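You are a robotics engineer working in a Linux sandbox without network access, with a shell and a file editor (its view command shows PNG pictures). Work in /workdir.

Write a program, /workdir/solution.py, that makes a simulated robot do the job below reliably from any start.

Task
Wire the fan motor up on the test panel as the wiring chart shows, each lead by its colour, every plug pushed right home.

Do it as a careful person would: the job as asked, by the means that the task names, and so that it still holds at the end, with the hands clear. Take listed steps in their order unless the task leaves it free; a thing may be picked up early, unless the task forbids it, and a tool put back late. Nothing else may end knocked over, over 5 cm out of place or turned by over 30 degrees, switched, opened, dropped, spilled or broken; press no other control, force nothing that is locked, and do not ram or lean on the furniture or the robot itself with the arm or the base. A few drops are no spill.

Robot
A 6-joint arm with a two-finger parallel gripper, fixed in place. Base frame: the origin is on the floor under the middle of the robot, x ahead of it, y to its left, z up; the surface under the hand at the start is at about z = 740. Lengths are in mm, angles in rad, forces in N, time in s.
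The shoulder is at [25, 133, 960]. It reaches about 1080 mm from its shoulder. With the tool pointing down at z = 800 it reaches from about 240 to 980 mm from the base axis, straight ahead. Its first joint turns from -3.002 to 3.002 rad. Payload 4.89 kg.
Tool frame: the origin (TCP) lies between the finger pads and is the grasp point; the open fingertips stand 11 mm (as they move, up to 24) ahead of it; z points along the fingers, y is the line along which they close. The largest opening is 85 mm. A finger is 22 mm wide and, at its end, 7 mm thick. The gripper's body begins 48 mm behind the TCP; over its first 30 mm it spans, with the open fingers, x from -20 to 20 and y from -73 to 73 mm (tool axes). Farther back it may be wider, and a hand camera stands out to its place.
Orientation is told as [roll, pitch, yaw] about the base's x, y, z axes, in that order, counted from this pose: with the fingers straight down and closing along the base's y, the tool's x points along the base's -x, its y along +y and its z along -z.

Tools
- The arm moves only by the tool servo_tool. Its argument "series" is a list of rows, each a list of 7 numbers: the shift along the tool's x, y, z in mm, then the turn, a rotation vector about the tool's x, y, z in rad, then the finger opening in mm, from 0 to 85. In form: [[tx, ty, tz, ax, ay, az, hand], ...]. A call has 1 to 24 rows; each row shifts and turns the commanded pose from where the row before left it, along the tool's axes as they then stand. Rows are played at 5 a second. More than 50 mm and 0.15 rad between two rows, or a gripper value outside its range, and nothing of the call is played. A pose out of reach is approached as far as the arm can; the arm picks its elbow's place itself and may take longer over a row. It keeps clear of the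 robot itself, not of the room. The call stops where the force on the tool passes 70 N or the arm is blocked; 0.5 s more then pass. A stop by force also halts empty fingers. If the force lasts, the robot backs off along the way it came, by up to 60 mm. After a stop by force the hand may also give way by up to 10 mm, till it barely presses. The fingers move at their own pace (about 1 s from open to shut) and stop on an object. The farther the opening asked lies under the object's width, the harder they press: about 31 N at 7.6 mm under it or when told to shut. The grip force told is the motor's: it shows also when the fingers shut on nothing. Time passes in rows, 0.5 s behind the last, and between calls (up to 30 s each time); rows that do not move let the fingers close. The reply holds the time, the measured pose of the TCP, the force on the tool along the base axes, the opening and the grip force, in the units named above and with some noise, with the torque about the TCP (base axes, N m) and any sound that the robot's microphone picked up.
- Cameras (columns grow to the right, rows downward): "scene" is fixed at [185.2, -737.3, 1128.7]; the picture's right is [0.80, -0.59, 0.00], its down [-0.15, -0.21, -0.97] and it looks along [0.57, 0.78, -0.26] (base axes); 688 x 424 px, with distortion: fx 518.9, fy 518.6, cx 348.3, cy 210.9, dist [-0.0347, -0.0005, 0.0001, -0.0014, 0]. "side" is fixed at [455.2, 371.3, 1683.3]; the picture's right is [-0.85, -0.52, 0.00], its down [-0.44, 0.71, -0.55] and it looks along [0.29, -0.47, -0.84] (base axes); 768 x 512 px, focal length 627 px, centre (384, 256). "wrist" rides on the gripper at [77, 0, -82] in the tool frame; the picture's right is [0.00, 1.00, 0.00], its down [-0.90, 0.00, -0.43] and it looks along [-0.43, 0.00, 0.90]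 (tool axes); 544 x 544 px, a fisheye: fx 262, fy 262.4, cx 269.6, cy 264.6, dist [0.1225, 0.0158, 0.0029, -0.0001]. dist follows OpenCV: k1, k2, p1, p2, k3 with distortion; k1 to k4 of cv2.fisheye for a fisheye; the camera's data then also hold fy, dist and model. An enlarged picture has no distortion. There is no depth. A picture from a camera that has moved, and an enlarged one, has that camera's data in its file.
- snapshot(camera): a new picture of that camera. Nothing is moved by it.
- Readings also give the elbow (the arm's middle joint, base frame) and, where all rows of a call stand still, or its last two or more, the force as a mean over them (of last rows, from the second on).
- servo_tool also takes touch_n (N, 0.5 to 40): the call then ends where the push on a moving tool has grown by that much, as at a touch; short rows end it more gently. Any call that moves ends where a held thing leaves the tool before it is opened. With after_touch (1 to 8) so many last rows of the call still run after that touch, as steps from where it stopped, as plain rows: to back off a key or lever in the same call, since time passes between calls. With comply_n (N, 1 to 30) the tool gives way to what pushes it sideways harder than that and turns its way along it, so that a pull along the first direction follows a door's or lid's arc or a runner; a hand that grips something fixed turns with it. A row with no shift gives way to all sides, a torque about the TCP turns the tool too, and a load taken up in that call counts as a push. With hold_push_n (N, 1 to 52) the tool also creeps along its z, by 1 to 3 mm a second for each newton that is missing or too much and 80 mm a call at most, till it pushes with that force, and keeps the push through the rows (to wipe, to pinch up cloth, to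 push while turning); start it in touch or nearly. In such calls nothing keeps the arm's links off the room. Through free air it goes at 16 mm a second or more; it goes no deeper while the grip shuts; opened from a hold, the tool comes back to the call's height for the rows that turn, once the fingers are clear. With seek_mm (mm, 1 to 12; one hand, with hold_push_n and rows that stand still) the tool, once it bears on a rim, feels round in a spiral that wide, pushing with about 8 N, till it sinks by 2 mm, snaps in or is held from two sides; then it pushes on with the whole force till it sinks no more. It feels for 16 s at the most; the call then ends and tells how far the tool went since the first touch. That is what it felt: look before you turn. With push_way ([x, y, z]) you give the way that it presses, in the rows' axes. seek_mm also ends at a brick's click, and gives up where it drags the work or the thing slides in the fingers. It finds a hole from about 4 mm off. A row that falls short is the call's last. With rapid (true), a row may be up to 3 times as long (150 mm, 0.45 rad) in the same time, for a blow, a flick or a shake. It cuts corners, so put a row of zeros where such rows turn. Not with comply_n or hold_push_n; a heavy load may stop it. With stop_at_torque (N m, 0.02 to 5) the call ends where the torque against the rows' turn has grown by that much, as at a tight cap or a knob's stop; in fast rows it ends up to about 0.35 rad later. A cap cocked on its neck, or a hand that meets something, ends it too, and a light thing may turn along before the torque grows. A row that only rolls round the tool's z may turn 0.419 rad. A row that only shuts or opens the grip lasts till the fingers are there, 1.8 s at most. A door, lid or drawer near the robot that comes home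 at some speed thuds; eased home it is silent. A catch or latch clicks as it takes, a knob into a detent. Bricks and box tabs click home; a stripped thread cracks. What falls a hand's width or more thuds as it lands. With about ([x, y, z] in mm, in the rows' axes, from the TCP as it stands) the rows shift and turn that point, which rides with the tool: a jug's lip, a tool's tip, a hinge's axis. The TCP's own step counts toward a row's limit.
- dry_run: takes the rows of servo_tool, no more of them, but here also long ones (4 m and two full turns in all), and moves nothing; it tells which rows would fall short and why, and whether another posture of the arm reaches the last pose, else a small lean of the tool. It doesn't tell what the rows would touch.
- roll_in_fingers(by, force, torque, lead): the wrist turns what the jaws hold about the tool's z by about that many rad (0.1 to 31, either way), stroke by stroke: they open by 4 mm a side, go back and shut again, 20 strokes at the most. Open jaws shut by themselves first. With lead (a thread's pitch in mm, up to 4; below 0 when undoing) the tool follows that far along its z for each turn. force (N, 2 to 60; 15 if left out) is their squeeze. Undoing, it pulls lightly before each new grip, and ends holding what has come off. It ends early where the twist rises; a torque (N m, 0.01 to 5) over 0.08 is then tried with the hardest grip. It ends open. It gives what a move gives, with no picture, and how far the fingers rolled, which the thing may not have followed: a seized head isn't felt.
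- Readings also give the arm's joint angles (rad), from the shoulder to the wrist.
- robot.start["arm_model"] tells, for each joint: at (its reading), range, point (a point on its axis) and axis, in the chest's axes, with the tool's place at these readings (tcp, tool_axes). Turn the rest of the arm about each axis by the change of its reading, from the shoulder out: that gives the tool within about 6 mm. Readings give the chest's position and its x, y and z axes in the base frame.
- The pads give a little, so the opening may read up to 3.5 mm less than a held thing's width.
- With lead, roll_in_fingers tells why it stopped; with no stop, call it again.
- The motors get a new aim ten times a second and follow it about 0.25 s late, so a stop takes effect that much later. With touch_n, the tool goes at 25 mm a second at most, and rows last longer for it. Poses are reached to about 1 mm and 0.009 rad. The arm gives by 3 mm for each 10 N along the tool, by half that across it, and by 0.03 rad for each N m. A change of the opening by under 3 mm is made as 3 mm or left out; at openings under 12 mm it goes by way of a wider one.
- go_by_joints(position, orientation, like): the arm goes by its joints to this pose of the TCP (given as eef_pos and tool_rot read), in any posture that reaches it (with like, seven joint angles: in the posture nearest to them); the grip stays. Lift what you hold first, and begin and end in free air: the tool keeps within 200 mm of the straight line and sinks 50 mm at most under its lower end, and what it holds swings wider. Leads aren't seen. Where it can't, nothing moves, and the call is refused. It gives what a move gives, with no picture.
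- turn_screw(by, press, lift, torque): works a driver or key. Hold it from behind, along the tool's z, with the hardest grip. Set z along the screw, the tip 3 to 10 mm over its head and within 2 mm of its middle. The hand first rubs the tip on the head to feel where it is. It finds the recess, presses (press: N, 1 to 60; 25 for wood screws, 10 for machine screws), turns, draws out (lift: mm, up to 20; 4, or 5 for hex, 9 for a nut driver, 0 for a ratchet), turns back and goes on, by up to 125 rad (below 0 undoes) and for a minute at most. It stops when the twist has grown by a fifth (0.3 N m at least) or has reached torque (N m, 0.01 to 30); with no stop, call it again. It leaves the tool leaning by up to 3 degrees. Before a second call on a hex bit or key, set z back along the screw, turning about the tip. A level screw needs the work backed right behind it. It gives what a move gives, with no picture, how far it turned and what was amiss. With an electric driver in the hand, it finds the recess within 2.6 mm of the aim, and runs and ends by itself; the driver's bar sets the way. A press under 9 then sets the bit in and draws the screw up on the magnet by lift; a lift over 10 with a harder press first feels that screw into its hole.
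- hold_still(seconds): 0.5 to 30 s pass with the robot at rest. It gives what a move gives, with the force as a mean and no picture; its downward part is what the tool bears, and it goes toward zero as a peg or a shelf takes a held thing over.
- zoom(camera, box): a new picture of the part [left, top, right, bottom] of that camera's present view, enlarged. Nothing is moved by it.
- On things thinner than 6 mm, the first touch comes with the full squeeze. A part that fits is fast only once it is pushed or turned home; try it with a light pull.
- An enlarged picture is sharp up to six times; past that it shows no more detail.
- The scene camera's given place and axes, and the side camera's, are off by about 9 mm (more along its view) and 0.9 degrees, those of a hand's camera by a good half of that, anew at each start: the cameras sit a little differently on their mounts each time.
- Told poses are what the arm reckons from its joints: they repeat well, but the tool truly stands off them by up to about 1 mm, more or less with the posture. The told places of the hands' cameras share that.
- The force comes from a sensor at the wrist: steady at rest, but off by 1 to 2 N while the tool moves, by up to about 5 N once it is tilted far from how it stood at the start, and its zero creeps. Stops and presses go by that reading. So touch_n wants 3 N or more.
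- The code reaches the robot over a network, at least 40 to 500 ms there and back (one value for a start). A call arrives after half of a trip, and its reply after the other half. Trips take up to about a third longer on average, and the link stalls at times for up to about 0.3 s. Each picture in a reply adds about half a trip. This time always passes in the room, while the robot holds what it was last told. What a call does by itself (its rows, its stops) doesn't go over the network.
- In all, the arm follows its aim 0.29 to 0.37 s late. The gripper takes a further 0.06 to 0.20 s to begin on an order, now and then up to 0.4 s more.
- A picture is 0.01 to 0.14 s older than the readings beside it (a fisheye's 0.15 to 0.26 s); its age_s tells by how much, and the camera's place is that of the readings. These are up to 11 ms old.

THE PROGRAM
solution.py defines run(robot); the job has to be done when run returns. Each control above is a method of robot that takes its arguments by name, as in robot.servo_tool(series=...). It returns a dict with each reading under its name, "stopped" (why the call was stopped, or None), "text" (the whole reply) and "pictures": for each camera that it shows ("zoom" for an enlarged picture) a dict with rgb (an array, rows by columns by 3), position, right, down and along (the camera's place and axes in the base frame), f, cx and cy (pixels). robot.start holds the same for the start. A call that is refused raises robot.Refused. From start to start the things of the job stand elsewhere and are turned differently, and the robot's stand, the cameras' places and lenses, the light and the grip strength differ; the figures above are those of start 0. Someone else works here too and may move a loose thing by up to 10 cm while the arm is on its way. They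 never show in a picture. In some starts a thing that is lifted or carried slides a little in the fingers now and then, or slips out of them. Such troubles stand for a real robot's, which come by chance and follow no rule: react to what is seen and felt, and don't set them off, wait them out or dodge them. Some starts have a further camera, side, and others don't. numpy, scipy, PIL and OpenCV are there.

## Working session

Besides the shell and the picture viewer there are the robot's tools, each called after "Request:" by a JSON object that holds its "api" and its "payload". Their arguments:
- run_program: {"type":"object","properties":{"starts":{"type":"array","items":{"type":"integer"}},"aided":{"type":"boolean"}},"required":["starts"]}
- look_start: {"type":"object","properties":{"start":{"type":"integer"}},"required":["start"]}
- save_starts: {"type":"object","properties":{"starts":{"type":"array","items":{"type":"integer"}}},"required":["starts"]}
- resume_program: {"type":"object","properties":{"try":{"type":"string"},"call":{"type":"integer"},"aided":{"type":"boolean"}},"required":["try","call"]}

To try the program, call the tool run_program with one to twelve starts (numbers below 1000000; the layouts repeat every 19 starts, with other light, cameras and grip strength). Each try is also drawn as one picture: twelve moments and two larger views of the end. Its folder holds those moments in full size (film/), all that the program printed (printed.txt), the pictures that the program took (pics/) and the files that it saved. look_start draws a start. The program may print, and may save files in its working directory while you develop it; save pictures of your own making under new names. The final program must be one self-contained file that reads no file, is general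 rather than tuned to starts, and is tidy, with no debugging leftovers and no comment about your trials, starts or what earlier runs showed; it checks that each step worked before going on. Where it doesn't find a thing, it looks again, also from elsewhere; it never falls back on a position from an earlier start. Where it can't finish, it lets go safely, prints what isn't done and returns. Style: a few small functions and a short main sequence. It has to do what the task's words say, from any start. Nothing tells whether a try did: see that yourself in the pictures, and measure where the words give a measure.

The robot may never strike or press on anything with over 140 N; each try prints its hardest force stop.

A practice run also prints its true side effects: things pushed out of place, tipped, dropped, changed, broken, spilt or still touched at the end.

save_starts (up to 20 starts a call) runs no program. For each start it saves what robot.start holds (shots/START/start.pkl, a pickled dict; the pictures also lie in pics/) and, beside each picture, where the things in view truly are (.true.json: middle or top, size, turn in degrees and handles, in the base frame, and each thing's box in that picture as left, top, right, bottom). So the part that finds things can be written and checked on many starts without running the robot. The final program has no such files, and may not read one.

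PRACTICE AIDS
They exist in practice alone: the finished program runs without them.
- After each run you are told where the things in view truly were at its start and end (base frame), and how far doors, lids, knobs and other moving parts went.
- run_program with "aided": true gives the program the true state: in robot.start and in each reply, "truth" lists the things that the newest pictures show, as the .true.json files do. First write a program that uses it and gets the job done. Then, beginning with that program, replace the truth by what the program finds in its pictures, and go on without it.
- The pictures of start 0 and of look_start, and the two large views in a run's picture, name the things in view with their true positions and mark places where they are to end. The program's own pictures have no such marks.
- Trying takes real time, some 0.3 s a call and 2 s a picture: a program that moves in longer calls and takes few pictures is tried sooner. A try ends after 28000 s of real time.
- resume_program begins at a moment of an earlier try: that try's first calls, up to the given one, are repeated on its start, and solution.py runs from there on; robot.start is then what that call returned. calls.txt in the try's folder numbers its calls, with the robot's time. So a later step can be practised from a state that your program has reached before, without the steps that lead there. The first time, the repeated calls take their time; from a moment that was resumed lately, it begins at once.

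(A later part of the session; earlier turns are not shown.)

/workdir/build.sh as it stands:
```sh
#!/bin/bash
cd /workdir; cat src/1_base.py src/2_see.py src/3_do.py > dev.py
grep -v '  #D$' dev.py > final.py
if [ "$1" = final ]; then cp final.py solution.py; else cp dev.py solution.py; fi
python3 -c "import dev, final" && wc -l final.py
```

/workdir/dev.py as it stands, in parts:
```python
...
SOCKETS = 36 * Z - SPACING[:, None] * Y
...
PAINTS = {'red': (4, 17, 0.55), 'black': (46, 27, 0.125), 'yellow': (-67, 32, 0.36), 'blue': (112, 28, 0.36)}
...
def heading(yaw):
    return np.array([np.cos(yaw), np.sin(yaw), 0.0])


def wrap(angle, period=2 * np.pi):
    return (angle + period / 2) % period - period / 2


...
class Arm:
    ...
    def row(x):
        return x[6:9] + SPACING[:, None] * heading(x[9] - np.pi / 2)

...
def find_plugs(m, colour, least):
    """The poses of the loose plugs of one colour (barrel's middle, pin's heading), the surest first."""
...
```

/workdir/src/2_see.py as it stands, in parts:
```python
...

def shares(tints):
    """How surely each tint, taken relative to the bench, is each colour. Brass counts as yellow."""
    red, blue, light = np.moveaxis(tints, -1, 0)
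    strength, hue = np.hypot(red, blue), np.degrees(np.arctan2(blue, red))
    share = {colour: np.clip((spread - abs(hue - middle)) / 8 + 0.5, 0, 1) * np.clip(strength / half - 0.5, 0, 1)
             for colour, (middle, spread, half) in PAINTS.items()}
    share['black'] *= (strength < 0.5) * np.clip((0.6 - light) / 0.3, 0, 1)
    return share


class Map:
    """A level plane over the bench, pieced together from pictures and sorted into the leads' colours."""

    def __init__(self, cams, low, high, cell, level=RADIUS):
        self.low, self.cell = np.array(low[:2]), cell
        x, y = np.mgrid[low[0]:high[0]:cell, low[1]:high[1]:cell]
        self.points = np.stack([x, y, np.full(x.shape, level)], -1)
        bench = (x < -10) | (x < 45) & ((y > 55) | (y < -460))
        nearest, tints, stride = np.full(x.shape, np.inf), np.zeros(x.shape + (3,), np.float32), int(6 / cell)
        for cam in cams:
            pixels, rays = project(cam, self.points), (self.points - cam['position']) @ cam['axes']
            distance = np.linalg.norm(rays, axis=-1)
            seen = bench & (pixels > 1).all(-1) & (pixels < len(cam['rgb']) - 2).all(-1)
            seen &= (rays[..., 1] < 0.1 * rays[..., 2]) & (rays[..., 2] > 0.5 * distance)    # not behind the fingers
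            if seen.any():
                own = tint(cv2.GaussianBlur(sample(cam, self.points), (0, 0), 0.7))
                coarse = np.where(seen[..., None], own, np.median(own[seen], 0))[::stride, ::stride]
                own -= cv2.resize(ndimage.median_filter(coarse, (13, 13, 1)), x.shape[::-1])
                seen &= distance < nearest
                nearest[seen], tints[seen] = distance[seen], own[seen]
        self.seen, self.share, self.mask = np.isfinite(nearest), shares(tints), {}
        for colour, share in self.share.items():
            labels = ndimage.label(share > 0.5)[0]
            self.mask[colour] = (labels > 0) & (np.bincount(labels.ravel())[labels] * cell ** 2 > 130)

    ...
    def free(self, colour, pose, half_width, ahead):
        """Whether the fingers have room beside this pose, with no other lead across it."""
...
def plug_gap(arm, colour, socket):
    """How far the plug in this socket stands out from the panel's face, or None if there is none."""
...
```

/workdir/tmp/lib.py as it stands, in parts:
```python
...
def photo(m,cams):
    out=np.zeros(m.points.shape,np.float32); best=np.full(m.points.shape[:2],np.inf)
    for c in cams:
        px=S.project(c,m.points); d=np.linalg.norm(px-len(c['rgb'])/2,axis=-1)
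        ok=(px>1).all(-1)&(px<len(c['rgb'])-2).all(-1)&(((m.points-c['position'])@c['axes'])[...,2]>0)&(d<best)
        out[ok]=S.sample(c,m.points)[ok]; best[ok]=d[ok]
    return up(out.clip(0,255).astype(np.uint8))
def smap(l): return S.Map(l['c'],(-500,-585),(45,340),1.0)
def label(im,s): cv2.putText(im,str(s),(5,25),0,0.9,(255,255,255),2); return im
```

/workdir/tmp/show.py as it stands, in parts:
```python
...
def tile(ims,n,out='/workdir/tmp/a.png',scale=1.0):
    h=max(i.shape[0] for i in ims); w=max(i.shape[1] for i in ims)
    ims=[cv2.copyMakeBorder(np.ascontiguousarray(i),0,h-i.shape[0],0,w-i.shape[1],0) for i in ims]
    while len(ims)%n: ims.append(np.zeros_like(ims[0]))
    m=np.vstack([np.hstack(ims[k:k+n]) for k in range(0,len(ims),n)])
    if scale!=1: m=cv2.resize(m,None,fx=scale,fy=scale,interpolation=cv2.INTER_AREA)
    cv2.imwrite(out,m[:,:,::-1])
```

View /workdir/tmp/a.png

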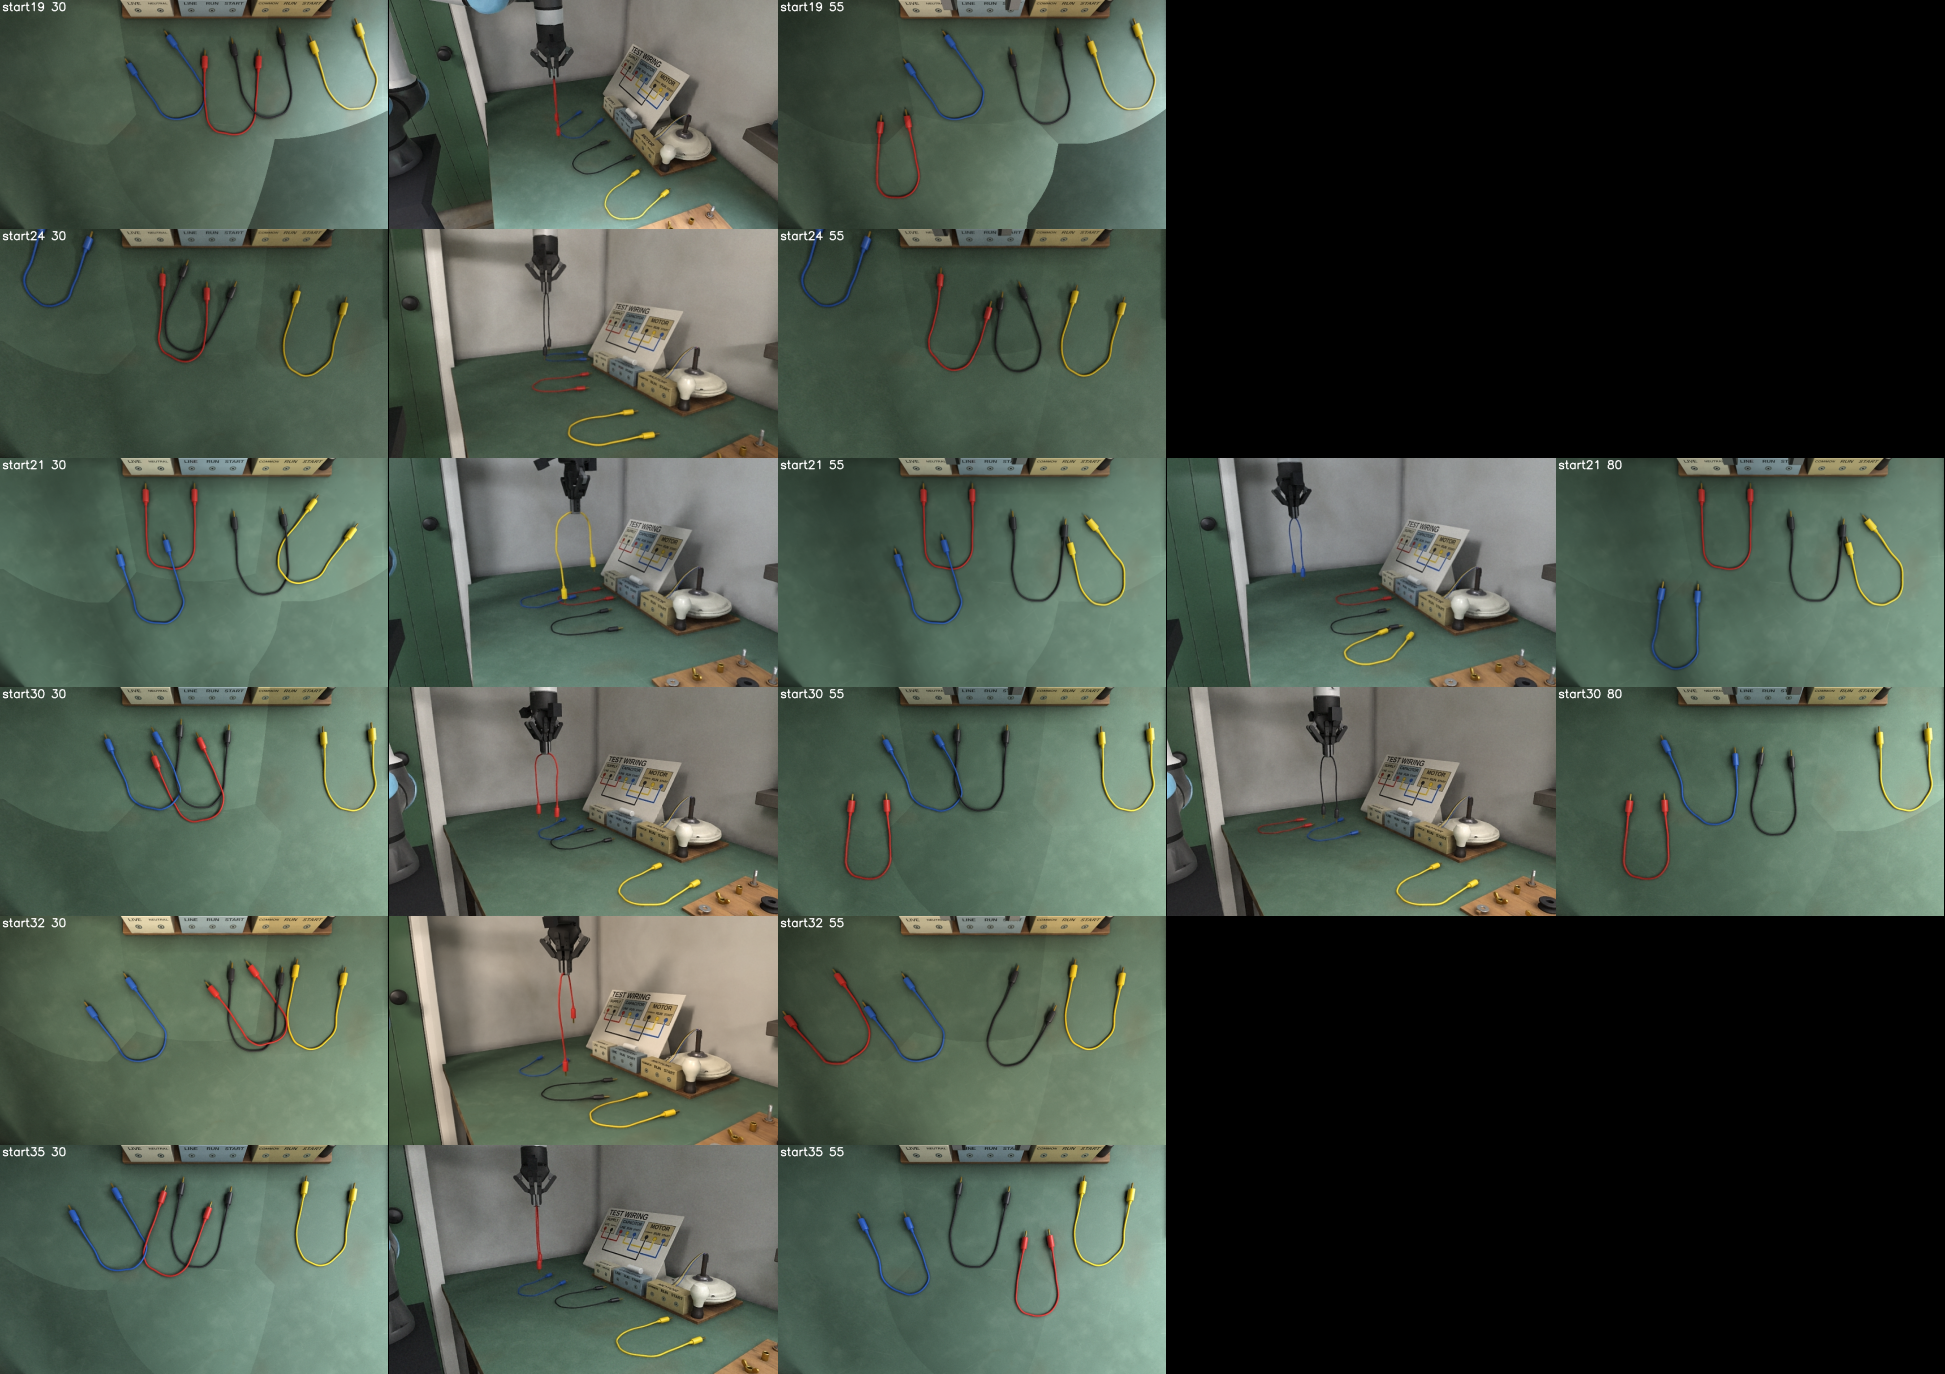

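```bash
cd /workdir; sed -n 60,82p runs/011_start21/calls.txt | cut -c1-260; ls runs/011_start21/film; sed -n 38,48p runs/011_start24/calls.txt | cut -c1-200
```

```text
60 125.5 s servo_tool
61 131.7 s servo_tool
62 134.0 s servo_tool
63 135.7 s servo_tool
64 137.2 s servo_tool
65 150.9 s servo_tool
66 152.4 s hold_still
67 152.8 s snapshot
68 153.4 s snapshot
69 167.7 s servo_tool
70 175.4 s servo_tool
71 177.0 s servo_tool
72 178.6 s servo_tool
73 182.2 s servo_tool
74 183.7 s hold_still
75 184.1 s zoom
76 184.6 s zoom
77 185.3 s zoom
78 185.9 s zoom
79 186.5 s zoom
80 187.0 s zoom
00_0s.png
01_13s.png
02_27s.png
03_39s.png
04_55s.png
05_76s.png
06_78s.png
07_112s.png
08_132s.png
09_153s.png
10_177s.png
11_187s.png
38 52.9 s servo_tool
39 54.8 s servo_tool
40 68.8 s servo_tool
41 70.0 s hold_still
42 70.2 s snapshot
43 70.6 s snapshot
44 96.3 s servo_tool
45 97.8 s servo_tool
46 99.3 s servo_tool
47 100.8 s servo_tool
48 104.3 s servo_tool
```

View /workdir/runs/011_start21/film.png

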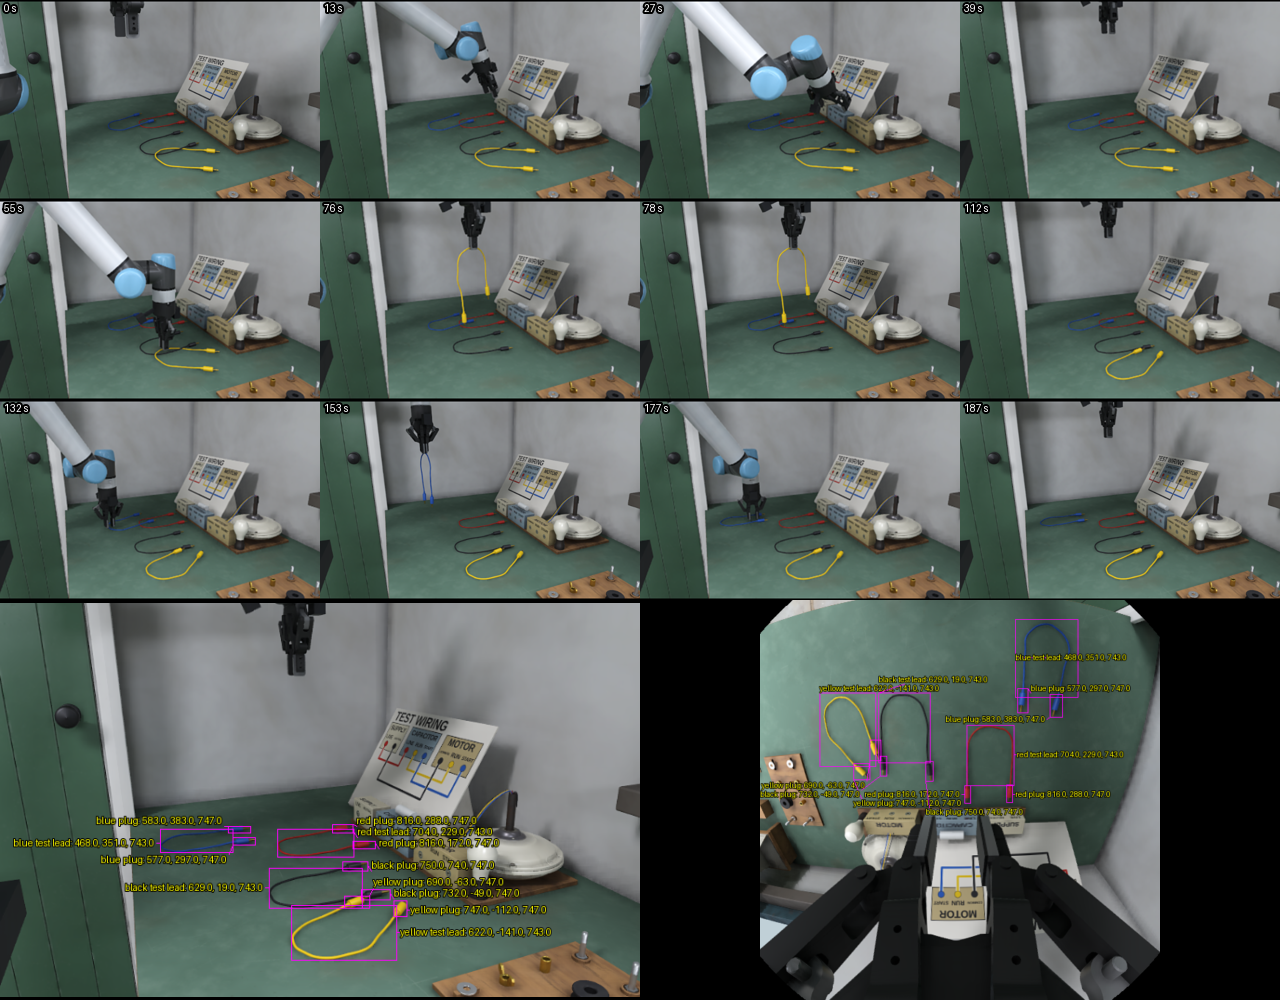

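```bash
cd /workdir; cat > tmp/t7.py <<'EOF'
from tmp.lib import *
import glob,os
out=[]
def spy(*s):
    if s[0]=='  plugs': out.append(s[2])
S.say=spy
src=open('dev.py').read()
for run in sys.argv[1:]:
  run=os.path.basename(run)
  for l in log(run,'survey'):
    if len(l['c'])<6: continue
    m=smap(l); row=[]
    for c in COL:
        pl=S.find_plugs(m,c,0.5)
        own, brass = (S.ndimage.gaussian_filter(m.share[k], 0.8 / m.cell) for k in (c, 'yellow'))
        sc={tuple(np.round(p[:2],3)):v for p,v in out[-1]}
        tr=[t for t in l['truth'][c]]
        row.append(c[:3]+' '+' '.join(('%.2f'%sc.get(tuple(np.round(p[:2],3)),0))+'@(%d,%d)'%(p[0],p[1]) for p in pl[:3]))
    print(run,l['n'],' | '.join(row))
EOF
python3 -m tmp.t7 runs/010_* runs/011_start{21,30,32}
```

```text
010_start19 33 red 1.49@(-104,-148) 1.47@(-103,-276) | yel 1.30@(-68,-408) 1.20@(-28,-516) | blu 1.44@(-119,25) 1.43@(-52,-69) | bla 1.51@(-75,-218) 1.50@(-51,-332)
010_start21 33 red 1.43@(-43,-123) 1.41@(-44,-7) | yel 1.29@(-73,-395) 1.26@(-141,-488) 0.94@(-233,-339) | blu 1.52@(-164,-58) 1.48@(-198,52) | bla 1.48@(-110,-219) 1.44@(-103,-336)
010_start24 33 red 1.48@(-109,-153) 1.42@(-76,-48) | yel 1.22@(-149,-476) 1.20@(-127,-364) 1.11@(-206,-460) | blu 1.02@(0,131) 0.87@(-3,254) 0.84@(-38,146) | bla 1.51@(-56,-98) 1.49@(-106,-212)
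010_start26 33 red 1.48@(-122,-147) 1.43@(-126,-263) | yel 1.26@(-69,-433) 1.19@(-50,-547) | blu 1.33@(-135,40) 1.22@(-82,144) 0.83@(-128,164) | bla 1.40@(-52,-208) 1.31@(-55,-324)
010_start27 33 red 1.49@(-110,-127) 1.42@(-61,-22) | yel 1.46@(-163,-274) 1.35@(-131,-386) 1.13@(-223,-411) | blu 1.54@(-202,-75) 1.50@(-188,40) | bla 1.52@(-82,-298) 1.48@(-54,-411)
010_start30 33 red 1.50@(-90,-140) 1.49@(-133,-31) | yel 1.16@(-90,-430) 1.14@(-80,-545) | blu 1.44@(-76,-34) 1.39@(-93,79) | bla 1.53@(-60,-89) 1.42@(-73,-203)
010_start32 54 red 1.53@(-134,-168) 1.50@(-86,-263) | yel 1.30@(-85,-364) 1.24@(-105,-478) 1.11@(-172,-464) | blu 1.43@(-114,27) 1.41@(-182,121) | bla 1.50@(-95,-211) 1.48@(-105,-329)
010_start35 33 red 1.43@(-117,-154) 1.43@(-79,-47) | yel 1.34@(-58,-385) 1.27@(-76,-499) | blu 1.39@(-70,61) 1.35@(-124,163) | bla 1.48@(-59,-92) 1.44@(-82,-206)
010_start36 33 red 1.52@(-115,-147) 1.50@(-66,-252) | yel 1.36@(-131,-427) 1.22@(-61,-519) 1.16@(-221,-488) | blu 1.28@(-17,208) 1.13@(-6,92) | bla 1.50@(-47,-206) 1.46@(-68,-333)
010_start37 33 red 1.40@(-100,-160) 1.40@(-62,-50) | yel 1.41@(-89,-289) 1.14@(-66,-405) | blu 1.39@(-138,35) 1.28@(-103,146) 0.82@(-155,160) | bla 1.38@(-89,-113) 1.21@(-124,-223)
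011_start21 30 red 1.44@(-44,-123) 1.41@(-44,-7) | yel 1.29@(-74,-394) 1.26@(-142,-487) 0.93@(-233,-339) | blu 1.51@(-164,-58) 1.50@(-199,52) | bla 1.47@(-110,-219) 1.45@(-104,-336)
011_start21 55 red 1.44@(-44,-123) 1.41@(-44,-7) | yel 1.42@(-171,-358) 1.36@(-114,-409) 1.06@(-221,-369) | blu 1.51@(-164,-58) 1.48@(-199,52) | bla 1.49@(-111,-221) 1.40@(-129,-343)
011_start21 80 red 1.44@(-44,-123) 1.41@(-44,-7) | yel 1.43@(-171,-358) 1.36@(-114,-409) 1.09@(-230,-372) | blu 1.52@(-285,2) 1.45@(-279,88) | bla 1.49@(-111,-221) 1.40@(-129,-343)
011_start30 30 red 1.50@(-90,-140) 1.49@(-133,-31) | yel 1.31@(-79,-430) 1.12@(-81,-545) | blu 1.44@(-76,-34) 1.39@(-93,79) | bla 1.52@(-61,-89) 1.42@(-74,-203)
011_start30 55 red 1.47@(-238,80) 1.37@(-239,165) 0.82@(-310,172) | yel 1.15@(-90,-430) 1.13@(-81,-545) | blu 1.44@(-83,-43) 1.38@(-94,78) | bla 1.52@(-72,-88) 1.42@(-74,-204)
011_start30 80 red 1.33@(-237,80) 1.23@(-239,165) 0.83@(-285,169) | yel 1.16@(-90,-430) 1.14@(-81,-545) | blu 1.51@(-128,-88) 1.38@(-95,78) | bla 1.48@(-126,-148) 1.42@(-134,-222)
011_start32 30 red 1.53@(-135,-168) 1.51@(-86,-264) | yel 1.30@(-86,-364) 1.24@(-105,-478) 1.12@(-172,-464) | blu 1.42@(-115,28) 1.40@(-183,121) | bla 1.50@(-95,-211) 1.48@(-105,-329)
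011_start32 55 red 1.33@(-104,192) 1.25@(-204,311) 0.81@(-286,240) | yel 1.30@(-86,-364) 1.24@(-105,-478) | blu 1.43@(-115,27) 1.40@(-183,121) | bla 1.48@(-100,-223) 1.41@(-194,-310)
```

```bash
cd /workdir; cat > tmp/t8.py <<'EOF'
from tmp.lib import *
import os
out=[]
S.say=lambda *s: out.append(s)
class A: pass
for run in sys.argv[1:]:
  run=os.path.basename(run)
  for l in log(run,'close'):
    t=l['target']; m=S.Map([l['c']],t-65,t+65,0.5,t[2])
    if t[2]>20:
        k=np.abs(S.SOCKETS[:,1]-t[1]).argmin(); c=['red','black','red','yellow','blue','black','yellow','blue'][k]
        S.close_look=lambda *a: m; S.truth=lambda c:l['truth'][c]
        S.plug_gap(None,c,S.SOCKETS[k]); o=out[-1]
        print('gap',l['n'],c,o[3],o[4],round(o[5],2),[x[0] for x in o[6]])
        continue
    for c in COL:
        for p,yaw,tilt in l['truth'][c]:
            if np.linalg.norm((p-t)[:2])<22:
                pl=S.find_plugs(m,c,0.5); sc=out[-1][2]
                if not pl: print('none',l['n'],c); continue
                q=min(pl,key=lambda q:np.linalg.norm(q[:2]-p[:2])); h=S.heading(q[2]); d=np.r_[q[:2],0]-p
                print('plug',l['n'],c,'along %.1f across %.1f yaw %.1f'%(d@h,np.cross(h,d)[2],S.wrap(np.degrees(q[2])-yaw,180)),[v for _,v in sc],m.free(c,q,S.RADIUS,34))
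EOF
python3 -m tmp.t8 runs/009_* > tmp/before.txt
python3 - <<'EOF'
s=open('src/2_see.py').read()
a=s.index('def shares('); b=s.index('class Map')
new='''def shares(tints, cell):
    """How surely each tint, taken relative to the bench, is each colour. Brass counts as yellow."""
    red, blue, light = np.moveaxis(tints, -1, 0)
    strength, hue, share = np.hypot(red, blue), np.degrees(np.arctan2(blue, red)), {}
    for colour, (middle, spread, least) in PAINTS.items():
        match = np.clip((spread - abs(hue - middle)) / 8 + 0.5, 0, 1)
        if colour == 'black':
            match, half = match * (strength < 0.5) * np.clip((0.6 - light) / 0.3, 0, 1), least
        else:
            half = np.maximum(least, ndimage.maximum_filter(match * strength, int(9 / cell)) / 2)
        share[colour] = match * np.clip(strength / half - 0.5, 0, 1)
    return share


'''
s=s[:a]+new+s[b:]
s=s.replace("shares(tints), {}","shares(tints, cell), {}")
open('src/2_see.py','w').write(s)
EOF
./build.sh; python3 -m tmp.t8 runs/009_* > tmp/after.txt; paste -d'\n' tmp/before.txt tmp/after.txt | cut -c1-120; python3 -m tmp.t7 runs/010_* runs/011_start32
```

```text
722 final.py
plug 80 red along -4.0 across 0.2 yaw -0.9 [1.6] True
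plug 80 red along -3.8 across 0.2 yaw -0.9 [1.57] True
gap 111 red -0.5 0.5 1.91 [array([-9.9, -0. , 35.3])]
gap 111 red -0.5 0.5 1.87 [array([-9.9, -0. , 35.3])]
plug 123 red along -3.9 across 0.1 yaw 0.4 [1.6] True
plug 123 red along -3.9 across 0.2 yaw 0.4 [1.54] True
gap 154 red -0.5 0.0 1.91 [array([  -9.9, -119. ,   35.3])]
gap 154 red -1.0 0.0 1.87 [array([  -9.9, -119. ,   35.3])]
plug 209 black along -3.9 across 0.4 yaw 0.6 [1.47] True
plug 209 black along -4.1 across 0.6 yaw 0.6 [1.46] True
gap 239 black -1.5 0.0 1.75 [array([  -9.8, -284. ,   35.3])]
gap 239 black -1.5 0.0 1.75 [array([  -9.8, -284. ,   35.3])]
plug 251 black along -3.9 across 0.3 yaw -0.2 [1.5] True
plug 251 black along -3.9 across 0.3 yaw -0.2 [1.5] True
gap 281 black -1.0 0.0 1.78 [array([ -9.9, -50. ,  35.3])]
gap 281 black -1.0 0.0 1.78 [array([ -9.9, -50. ,  35.3])]
plug 340 yellow along -3.6 across 0.1 yaw -0.6 [1.61] True
plug 340 yellow along -3.1 across -0.0 yaw -0.6 [1.46] True
gap 371 yellow -0.5 0.5 1.92 [array([  -9.9, -165. ,   35.3])]
gap 371 yellow -1.0 0.5 1.76 [array([  -9.9, -165. ,   35.3])]
plug 383 yellow along -4.4 across -0.3 yaw 0.9 [1.58] False
plug 383 yellow along -4.1 across -0.3 yaw -0.4 [1.44] False
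plug 417 yellow along -3.9 across -0.1 yaw 0.4 [1.56] True
plug 417 yellow along -3.4 across -0.1 yaw 0.4 [1.46] True
gap 449 yellow -0.5 0.0 1.92 [array([  -9.8, -330. ,   35.3])]
gap 449 yellow -1.0 0.0 1.74 [array([  -9.8, -330. ,   35.3])]
plug 486 blue along -4.0 across 0.2 yaw -0.4 [1.44, 1.44] True
plug 486 blue along -4.0 across 0.2 yaw -0.4 [1.43, 1.41] True
gap 517 blue -0.5 0.5 1.9 [array([  -9.9, -211. ,   35.3])]
gap 517 blue -0.5 0.5 1.86 [array([  -9.9, -211. ,   35.3])]
plug 529 blue along -3.8 across 0.7 yaw -0.1 [1.6] False
plug 529 blue along -3.6 across 0.6 yaw -0.1 [1.58] False
plug 563 blue along -4.0 across 0.5 yaw 0.6 [1.58] True
plug 563 blue along -3.9 across 0.5 yaw 0.6 [1.55] True
gap 594 blue -0.5 0.0 1.9 [array([  -9.8, -376. ,   35.3])]
gap 594 blue -0.5 0.0 1.86 [array([  -9.8, -376. ,   35.3])]
gap 597 red -0.5 0.5 1.9 [array([-9.9, -0. , 35.3])]
gap 597 red -1.0 0.5 1.86 [array([-9.9, -0. , 35.3])]
gap 600 red -0.5 0.0 1.91 [array([  -9.9, -119. ,   35.3])]
gap 600 red -0.5 0.0 1.86 [array([  -9.9, -119. ,   35.3])]
gap 603 black -1.0 0.0 1.81 [array([ -9.9, -50. ,  35.3])]
gap 603 black -1.0 0.0 1.81 [array([ -9.9, -50. ,  35.3])]
gap 606 black -1.5 0.0 1.74 [array([  -9.8, -284. ,   35.3])]
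gap 606 black -1.5 0.0 1.74 [array([  -9.8, -284. ,   35.3])]
gap 609 yellow -0.5 0.5 1.92 [array([  -9.9, -165. ,   35.3])]
gap 609 yellow -1.0 0.5 1.76 [array([  -9.9, -165. ,   35.3])]
gap 612 yellow -0.5 0.5 1.91 [array([  -9.8, -330. ,   35.3])]
gap 612 yellow -1.5 0.5 1.74 [array([  -9.8, -330. ,   35.3])]
gap 615 blue -0.5 0.0 1.9 [array([  -9.9, -211. ,   35.3])]
gap 615 blue -1.0 0.0 1.86 [array([  -9.9, -211. ,   35.3])]
gap 618 blue -0.5 0.0 1.9 [array([  -9.8, -376. ,   35.3])]
gap 618 blue -0.5 0.0 1.86 [array([  -9.8, -376. ,   35.3])]
plug 105 red along -2.3 across -1.1 yaw 0.4 [1.54] False
plug 105 red along -2.3 across -1.0 yaw 0.4 [1.51] False
plug 105 black along -3.2 across 0.2 yaw 0.6 [1.32] False
plug 105 black along -3.2 across 0.2 yaw 0.6 [1.31] False
plug 139 red along -2.1 across 0.6 yaw 1.0 [1.54, 0.89, 0.53] True
plug 139 red along -1.7 across 0.6 yaw 1.0 [1.49, 0.86, 0.51] True
gap 174 red -0.5 0.0 1.91 [array([-11.6,   0.1,  35.9])]
gap 174 red -0.5 0.0 1.89 [array([-11.6,   0.1,  35.9])]
plug 186 red along -2.3 across -0.4 yaw 0.4 [1.48] False
plug 186 red along -2.0 across -0.2 yaw 0.4 [1.46] False
plug 186 black along -2.3 across 1.0 yaw 1.2 [1.25, 0.87, 0.87] False
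plug 186 black along -2.3 across 1.0 yaw 1.2 [1.24, 0.87, 0.87] False
plug 226 red along -2.9 across 0.4 yaw 1.6 [1.46] False
plug 226 red along -2.6 across 0.4 yaw 1.6 [1.42] False
plug 260 red along -3.0 across 1.0 yaw 1.4 [1.48] False
plug 260 red along -2.9 across 0.9 yaw 1.4 [1.46] False
plug 292 red along -2.5 across 1.2 yaw 1.6 [1.5] False
plug 292 red along -2.3 across 1.3 yaw 1.6 [1.47] False
plug 324 red along -3.6 across 1.0 yaw 0.6 [1.49] False
plug 324 red along -3.5 across 1.2 yaw 0.6 [1.47] False
plug 392 red along -3.1 across 1.2 yaw 0.6 [1.45] False
plug 392 red along -3.1 across 1.2 yaw 0.6 [1.43] False
plug 392 black along -3.4 across 1.1 yaw 10.6 [1.2] False
plug 392 black along -3.4 across 1.1 yaw 10.6 [1.2] False
plug 413 red along -2.9 across 0.7 yaw 0.6 [1.45] False
plug 413 red along -3.0 across 0.9 yaw 0.6 [1.43] False
plug 413 black along -3.3 across 0.9 yaw 10.6 [1.21] False
plug 413 black along -3.3 across 0.9 yaw 10.6 [1.2] False
plug 447 black along -3.4 across 1.6 yaw 4.4 [1.28] False
plug 447 black along -3.7 across 1.6 yaw 3.2 [1.28] False
plug 468 black along -2.9 across 1.7 yaw 4.4 [1.29] False
plug 468 black along -2.9 across 1.7 yaw 4.4 [1.29] False
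plug 489 red along -2.6 across 1.1 yaw 0.2 [1.49] False
plug 489 red along -2.6 across 1.2 yaw 0.2 [1.45] False
plug 489 black along -3.0 across 1.8 yaw 4.4 [1.28] False
plug 489 black along -3.0 across 1.8 yaw 4.4 [1.28] False
plug 510 black along -3.5 across 1.7 yaw 3.2 [1.29] False
plug 510 black along -3.5 across 1.7 yaw 3.2 [1.29] False
plug 531 black along -3.2 across 1.7 yaw 3.2 [1.28] False
plug 531 black along -3.2 across 1.7 yaw 3.2 [1.28] False
plug 583 yellow along -3.4 across 1.1 yaw 1.6 [1.51, 1.44] True
plug 583 yellow along -3.3 across 1.2 yaw 0.4 [1.24, 0.83] True
gap 614 yellow -0.5 0.0 1.92 [array([ -10.5, -164.9,   35.9])]
gap 614 yellow -1.0 0.0 1.79 [array([ -10.5, -164.9,   35.9])]
plug 626 yellow along -3.4 across 0.3 yaw -1.2 [1.52] True
plug 626 yellow along -3.4 across 0.2 yaw -1.2 [1.39] True
gap 658 yellow -1.0 0.0 1.91 [array([ -11.3, -329.9,   35.9])]
gap 658 yellow -1.5 0.5 1.72 [array([ -11.3, -329.9,   35.9])]
plug 737 blue along -4.3 across 1.7 yaw 0.8 [1.45] False
plug 737 blue along -4.3 across 1.7 yaw 0.8 [1.43] False
plug 785 blue along -3.9 across 0.8 yaw -1.0 [1.47] True
plug 785 blue along -3.9 across 0.8 yaw -1.0 [1.45] True
gap 815 blue -1.0 0.0 1.89 [array([ -11.3, -375.9,   35.9])]
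gap 815 blue -1.0 0.0 1.84 [array([ -11.3, -375.9,   35.9])]
plug 827 blue along -4.2 across -0.1 yaw 0.0 [1.58] True
plug 827 blue along -4.3 across -0.1 yaw 0.0 [1.49] True
plug 849 blue along -4.4 across -0.1 yaw 0.0 [1.58] True
plug 849 blue along -4.3 across 0.0 yaw 0.0 [1.49] True
plug 871 blue along -4.0 across -0.2 yaw 0.0 [1.58] True
plug 871 blue along -4.2 across -0.2 yaw 0.0 [1.49] True
plug 893 blue along -4.3 across 0.0 yaw 0.0 [1.58] True
plug 893 blue along -4.5 across 0.1 yaw 0.0 [1.49] True
plug 915 blue along -4.2 across -0.5 yaw 0.0 [1.58] True
plug 915 blue along -4.3 across -0.4 yaw 0.0 [1.49] True
gap 928 red -0.5 0.0 1.91 [array([-11.6,   0.1,  35.9])]
gap 928 red -0.5 0.0 1.89 [array([-11.6,   0.1,  35.9])]
gap 931 red -3.0 -2.5 0.0 []
gap 931 red -3.0 -2.5 0.0 []
gap 934 black -3.0 -2.5 0.0 []
gap 934 black -3.0 -2.5 0.0 []
gap 937 black -3.0 -2.5 0.0 []
gap 937 black -3.0 -2.5 0.0 []
gap 940 yellow -0.5 0.5 1.92 [array([ -11.5, -164.9,   35.9])]
gap 940 yellow -1.0 0.5 1.78 [array([ -11.5, -164.9,   35.9])]
gap 943 yellow -0.5 0.0 1.6 [array([ -11.3, -329.9,   35.9])]
gap 943 yellow -1.0 0.0 1.49 [array([ -11.3, -329.9,   35.9])]
gap 946 blue -3.0 -2.5 0.0 []
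gap 946 blue -3.0 -2.5 0.0 []
gap 949 blue -1.0 0.0 1.89 [array([ -11.3, -375.9,   35.9])]
gap 949 blue -1.0 0.0 1.85 [array([ -11.3, -375.9,   35.9])]
plug 961 red along -3.6 across 1.3 yaw 1.0 [1.43] False
plug 961 red along -3.6 across 1.3 yaw 1.0 [1.41] False
plug 996 red along -2.8 across 1.1 yaw 0.8 [1.42] False
plug 996 red along -3.2 across 1.0 yaw 0.8 [1.4] False
plug 1028 red along -3.2 across 0.8 yaw 0.8 [1.42] False
plug 1028 red along -3.2 across 0.8 yaw 0.8 [1.39] False
plug 1062 red along -3.5 across 1.9 yaw -1.4 [1.35] False
plug 1062 red along -3.3 across 1.9 yaw -1.4 [1.36] False
plug 1094 red along -3.3 across 1.7 yaw -0.8 [1.36] False
plug 1094 red along -2.9 across 1.9 yaw -0.8 [1.36] False
plug 1128 red along -3.1 across 1.6 yaw 0.2 [1.55] True
plug 1128 red along -2.7 across 1.7 yaw 0.2 [1.49] True
gap 1163 red 9.0 -2.0 1.9 [array([ -20.5, -119.9,   35.9])]
gap 1163 red 9.0 -2.0 1.86 [array([ -20.5, -119.9,   35.9])]
gap 1182 red -0.5 0.5 1.9 [array([ -11.5, -118.9,   35.9])]
gap 1182 red -0.5 0.0 1.87 [array([ -11.5, -118.9,   35.9])]
plug 1203 black along -5.4 across 0.3 yaw -1.6 [1.44, 1.0] True
plug 1203 black along -5.4 across 0.3 yaw -1.6 [1.41, 1.0] True
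gap 1234 black -1.0 0.0 1.7 [array([-11.6, -49.9,  35.9])]
gap 1234 black -1.0 0.0 1.7 [array([-11.6, -49.9,  35.9])]
plug 1246 black along -3.1 across 1.0 yaw 1.6 [1.41] False
plug 1246 black along -3.3 across 0.8 yaw 1.6 [1.34] False
plug 1267 black along -3.0 across 0.8 yaw 1.6 [1.41] False
plug 1267 black along -3.4 across 0.8 yaw 0.4 [1.34] False
plug 1288 black along -3.1 across 0.9 yaw 1.6 [1.4] False
plug 1288 black along -3.3 across 0.7 yaw 1.6 [1.34] False
plug 1309 black along -3.0 across 1.1 yaw 0.4 [1.41] False
plug 1309 black along -3.7 across 1.0 yaw 0.4 [1.33] False
plug 1330 black along -3.1 across 1.1 yaw 1.6 [1.4] False
plug 1330 black along -3.5 across 1.2 yaw 1.6 [1.33] False
plug 1351 black along -3.1 across 0.8 yaw 0.4 [1.41] False
plug 1351 black along -3.5 across 0.8 yaw 0.4 [1.33] False
plug 1372 black along -3.2 across 0.8 yaw 1.6 [1.41] False
plug 1372 black along -3.6 across 0.8 yaw 1.6 [1.33] False
plug 1393 blue along -4.2 across 0.2 yaw 0.0 [1.57] True
plug 1393 blue along -4.3 across 0.2 yaw 0.0 [1.48] True
plug 1415 blue along -4.2 across -0.4 yaw 0.0 [1.58] True
plug 1415 blue along -4.1 across -0.2 yaw 0.0 [1.49] True
plug 1437 blue along -4.3 across 0.2 yaw 0.0 [1.58] True
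plug 1437 blue along -4.0 across 0.1 yaw 0.0 [1.49] True
plug 1462 blue along -4.4 across 0.1 yaw 0.0 [1.58] True
plug 1462 blue along -4.2 across -0.1 yaw 0.0 [1.49] True
plug 1484 blue along -3.8 across -0.5 yaw 0.0 [1.58] True
plug 1484 blue along -4.0 across -0.4 yaw 0.0 [1.49] True
plug 1506 blue along -4.1 across -0.1 yaw 0.0 [1.57] True
plug 1506 blue along -4.2 across -0.1 yaw 0.0 [1.48] True
plug 1528 blue along -4.2 across -0.1 yaw 0.0 [1.58] True
plug 1528 blue along -4.3 across -0.1 yaw 0.0 [1.49] True
plug 1550 blue along -4.2 across 0.0 yaw 0.0 [1.58] True
plug 1550 blue along -4.2 across -0.2 yaw 0.0 [1.49] True
gap 1566 red -0.5 0.0 1.91 [array([-11.6,   0.1,  35.9])]
gap 1566 red -0.5 0.0 1.88 [array([-11.6,   0.1,  35.9])]
gap 1569 red -0.5 0.5 1.9 [array([ -11.5, -118.9,   35.9])]
gap 1569 red -0.5 0.5 1.88 [array([ -11.5, -118.9,   35.9])]
gap 1572 black -1.0 0.0 1.72 [array([-11.6, -49.9,  35.9])]
gap 1572 black -1.0 0.0 1.72 [array([-11.6, -49.9,  35.9])]
gap 1575 black -3.0 -2.5 0.0 []
gap 1575 black -3.0 -2.5 0.0 []
gap 1578 yellow -0.5 0.0 1.92 [array([ -11.5, -164.9,   35.9])]
gap 1578 yellow -1.0 0.0 1.8 [array([ -11.5, -164.9,   35.9])]
gap 1581 yellow -1.0 0.0 1.6 [array([ -11.3, -329.9,   35.9])]
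gap 1581 yellow -1.0 0.0 1.47 [array([ -11.3, -329.9,   35.9])]
gap 1584 blue -3.0 -2.5 0.0 []
gap 1584 blue -3.0 -2.5 0.0 []
gap 1587 blue -1.0 0.5 1.89 [array([ -11.3, -375.9,   35.9])]
gap 1587 blue -1.0 0.5 1.86 [array([ -11.3, -375.9,   35.9])]
010_start19 33 red 1.51@(-104,-148) 1.50@(-104,-276) | yel 1.27@(-69,-407) 1.13@(-28,-515) | blu 1.47@(-119,25) 1.45@(-52,-69) | bla 1.51@(-75,-218) 1.50@(-51,-332)
010_start21 33 red 1.47@(-43,-123) 1.46@(-44,-7) | yel 1.20@(-66,-401) 1.13@(-135,-494) | blu 1.53@(-164,-58) 1.50@(-198,52) | bla 1.48@(-110,-219) 1.44@(-103,-336)
010_start24 33 red 1.51@(-109,-153) 1.48@(-76,-48) | yel 1.35@(-117,-365) 1.33@(-145,-477) | blu 1.01@(0,131) 0.85@(-3,255) 0.82@(-48,149) | bla 1.51@(-56,-98) 1.49@(-106,-212)
010_start26 33 red 1.48@(-121,-147) 1.42@(-126,-263) | yel 1.15@(-69,-433) 1.11@(-49,-547) | blu 1.36@(-135,40) 1.26@(-82,144) 0.82@(-128,164) | bla 1.40@(-52,-208) 1.31@(-55,-324)
010_start27 33 red 1.50@(-110,-127) 1.46@(-61,-22) | yel 1.42@(-131,-385) 1.40@(-163,-274) | blu 1.54@(-202,-75) 1.51@(-188,40) | bla 1.52@(-82,-298) 1.48@(-54,-411)
010_start30 33 red 1.51@(-90,-140) 1.50@(-133,-31) | yel 1.20@(-79,-430) 1.19@(-70,-546) | blu 1.45@(-76,-34) 1.42@(-93,79) | bla 1.53@(-60,-89) 1.42@(-73,-203)
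010_start32 54 red 1.54@(-134,-168) 1.54@(-86,-263) | yel 1.38@(-86,-363) 1.31@(-105,-477) | blu 1.45@(-114,27) 1.45@(-182,121) | bla 1.50@(-95,-211) 1.48@(-105,-329)
010_start35 33 red 1.42@(-79,-47) 1.39@(-117,-154) | yel 1.17@(-77,-499) 1.17@(-58,-385) | blu 1.40@(-70,61) 1.39@(-123,162) | bla 1.48@(-59,-92) 1.44@(-82,-206)
010_start36 33 red 1.53@(-115,-147) 1.53@(-67,-252) | yel 1.36@(-131,-427) 1.20@(-60,-519) 1.06@(-239,-513) | blu 1.30@(-18,208) 1.18@(-6,92) | bla 1.50@(-47,-206) 1.45@(-68,-333)
010_start37 33 red 1.45@(-63,-50) 1.43@(-100,-160) | yel 1.26@(-89,-289) 1.17@(-56,-400) | blu 1.43@(-138,35) 1.32@(-104,146) | bla 1.38@(-89,-113) 1.21@(-124,-223)
011_start32 30 red 1.54@(-134,-168) 1.54@(-86,-264) | yel 1.38@(-86,-363) 1.32@(-106,-477) | blu 1.45@(-115,28) 1.44@(-183,121) | bla 1.50@(-95,-211) 1.48@(-105,-329)
011_start32 55 red 1.38@(-104,192) 1.29@(-204,311) | yel 1.38@(-87,-363) 1.31@(-106,-477) | blu 1.46@(-115,27) 1.45@(-183,120) | bla 1.48@(-100,-223) 1.41@(-194,-310)
```

```bash
cd /workdir; awk '$1>=810 && $1<=880' runs/009_start11/notes.txt | cut -c1-200; awk '$1>=1235 && $1<=1275' runs/009_start11/notes.txt | cut -c1-200; python3 - <<'EOF'
from tmp.lib import *
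L=log('009_start11','survey'); ims=[]
for n in (720,770,820,1190,1240,1385):
    l=min(L,key=lambda l:abs(l['n']-n)); m=smap(l)
    ims.append(label(photo(m,l['c'])[:420,150:],l['n']))
tile(ims,3,scale=0.8)
EOF
```

```text
 815  1346   gap blue -376.0 -1.0 0.0 1.89 [(array([ -11.3, -375.9,   35.9]), 180.0, 91)]
 815  1346 == blue 6 [0]
 824  1356   plugs blue [(array([-196.2, -293.4,  157.6]), 1.36), (array([ -56.6, -339.3,   95.1]), 0.9), (array([ -40.2, -309.7, -152.4]), 0.88)]
 827  1360   plugs blue [(array([-196.4, -292.4,  160. ]), 1.58)]
 827  1360   truth [(array([ -11.3, -375.9,   35.9]), 180.0, 91), (array([-200.4, -291.1,    6.9]), -20.0, 90)] True
 828  1360   out of reach True
 828  1360 == blue 7 [0]
 837  1371   plugs blue [(array([-197.1, -293.1,  158.8]), 1.4), (array([ -63.7, -342.9,   92.4]), 0.87), (array([ -21.3, -375.6,   -2.4]), 0.81)]
 837  1371 move end blue
 837  1371   cable spots 48 30 []
 837  1371 == blue 8 [0]
 846  1382   plugs blue [(array([-196.3, -292.7,  158.8]), 1.38), (array([ -57.6, -340.6, -168.8]), 0.75)]
 849  1386   plugs blue [(array([-196.2, -292.5,  160. ]), 1.58)]
 849  1386   truth [(array([ -11.3, -375.9,   35.9]), 180.0, 91), (array([-200.4, -291.1,    6.9]), -20.0, 90)] True
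 850  1386   out of reach True
 850  1386 == blue 9 [0]
 859  1398   plugs blue [(array([-196.3, -293.4,  157.6]), 1.35), (array([ -39.7, -309.6, -152.4]), 0.92), (array([ -56.5, -339.8,   95.1]), 0.9)]
 859  1398 move end blue
 859  1398   cable spots 47 29 []
 859  1398 == blue 10 [0]
 868  1408   plugs blue [(array([-197.3, -293. ,  158.8]), 1.39), (array([ -64. , -342.9,   93.7]), 0.88), (array([ -24.1, -375.3,   -3.6]), 0.82)]
 871  1412   plugs blue [(array([-196.5, -292.3,  160. ]), 1.58)]
 871  1412   truth [(array([ -11.3, -375.9,   35.9]), 180.0, 91), (array([-200.4, -291.1,    6.9]), -20.0, 90)] True
 872  1412   out of reach True
 872  1412 == blue 11 [0]
1243  1932   plugs black [(array([-190.7, -195.5,  -36.4]), 1.22)]
1246  1937   plugs black [(array([-191.4, -194.5,  -36.4]), 1.41)]
1246  1937   truth [(array([-189.4, -197.1,    6.9]), 142.0, 90), (array([-11.6, -49.9,  35.9]), 180.0, 90)] False
1246  1937 == black 3 [1]
1255  1947   plugs black [(array([-190.8, -195.6,  -36.4]), 1.23)]
1255  1947 move end black
1255  1947   cable spots 10 -8 []
1255  1947 == black 4 [1]
1264  1958   plugs black [(array([-190.9, -195.2,  -35.1]), 1.21)]
1267  1962   plugs black [(array([-191.3, -194.7,  -36.4]), 1.41)]
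1267  1962   truth [(array([-189.4, -197.1,    6.9]), 142.0, 90), (array([-11.6, -49.9,  35.9]), 180.0, 90)] False
1267  1962 == black 5 [1]
```

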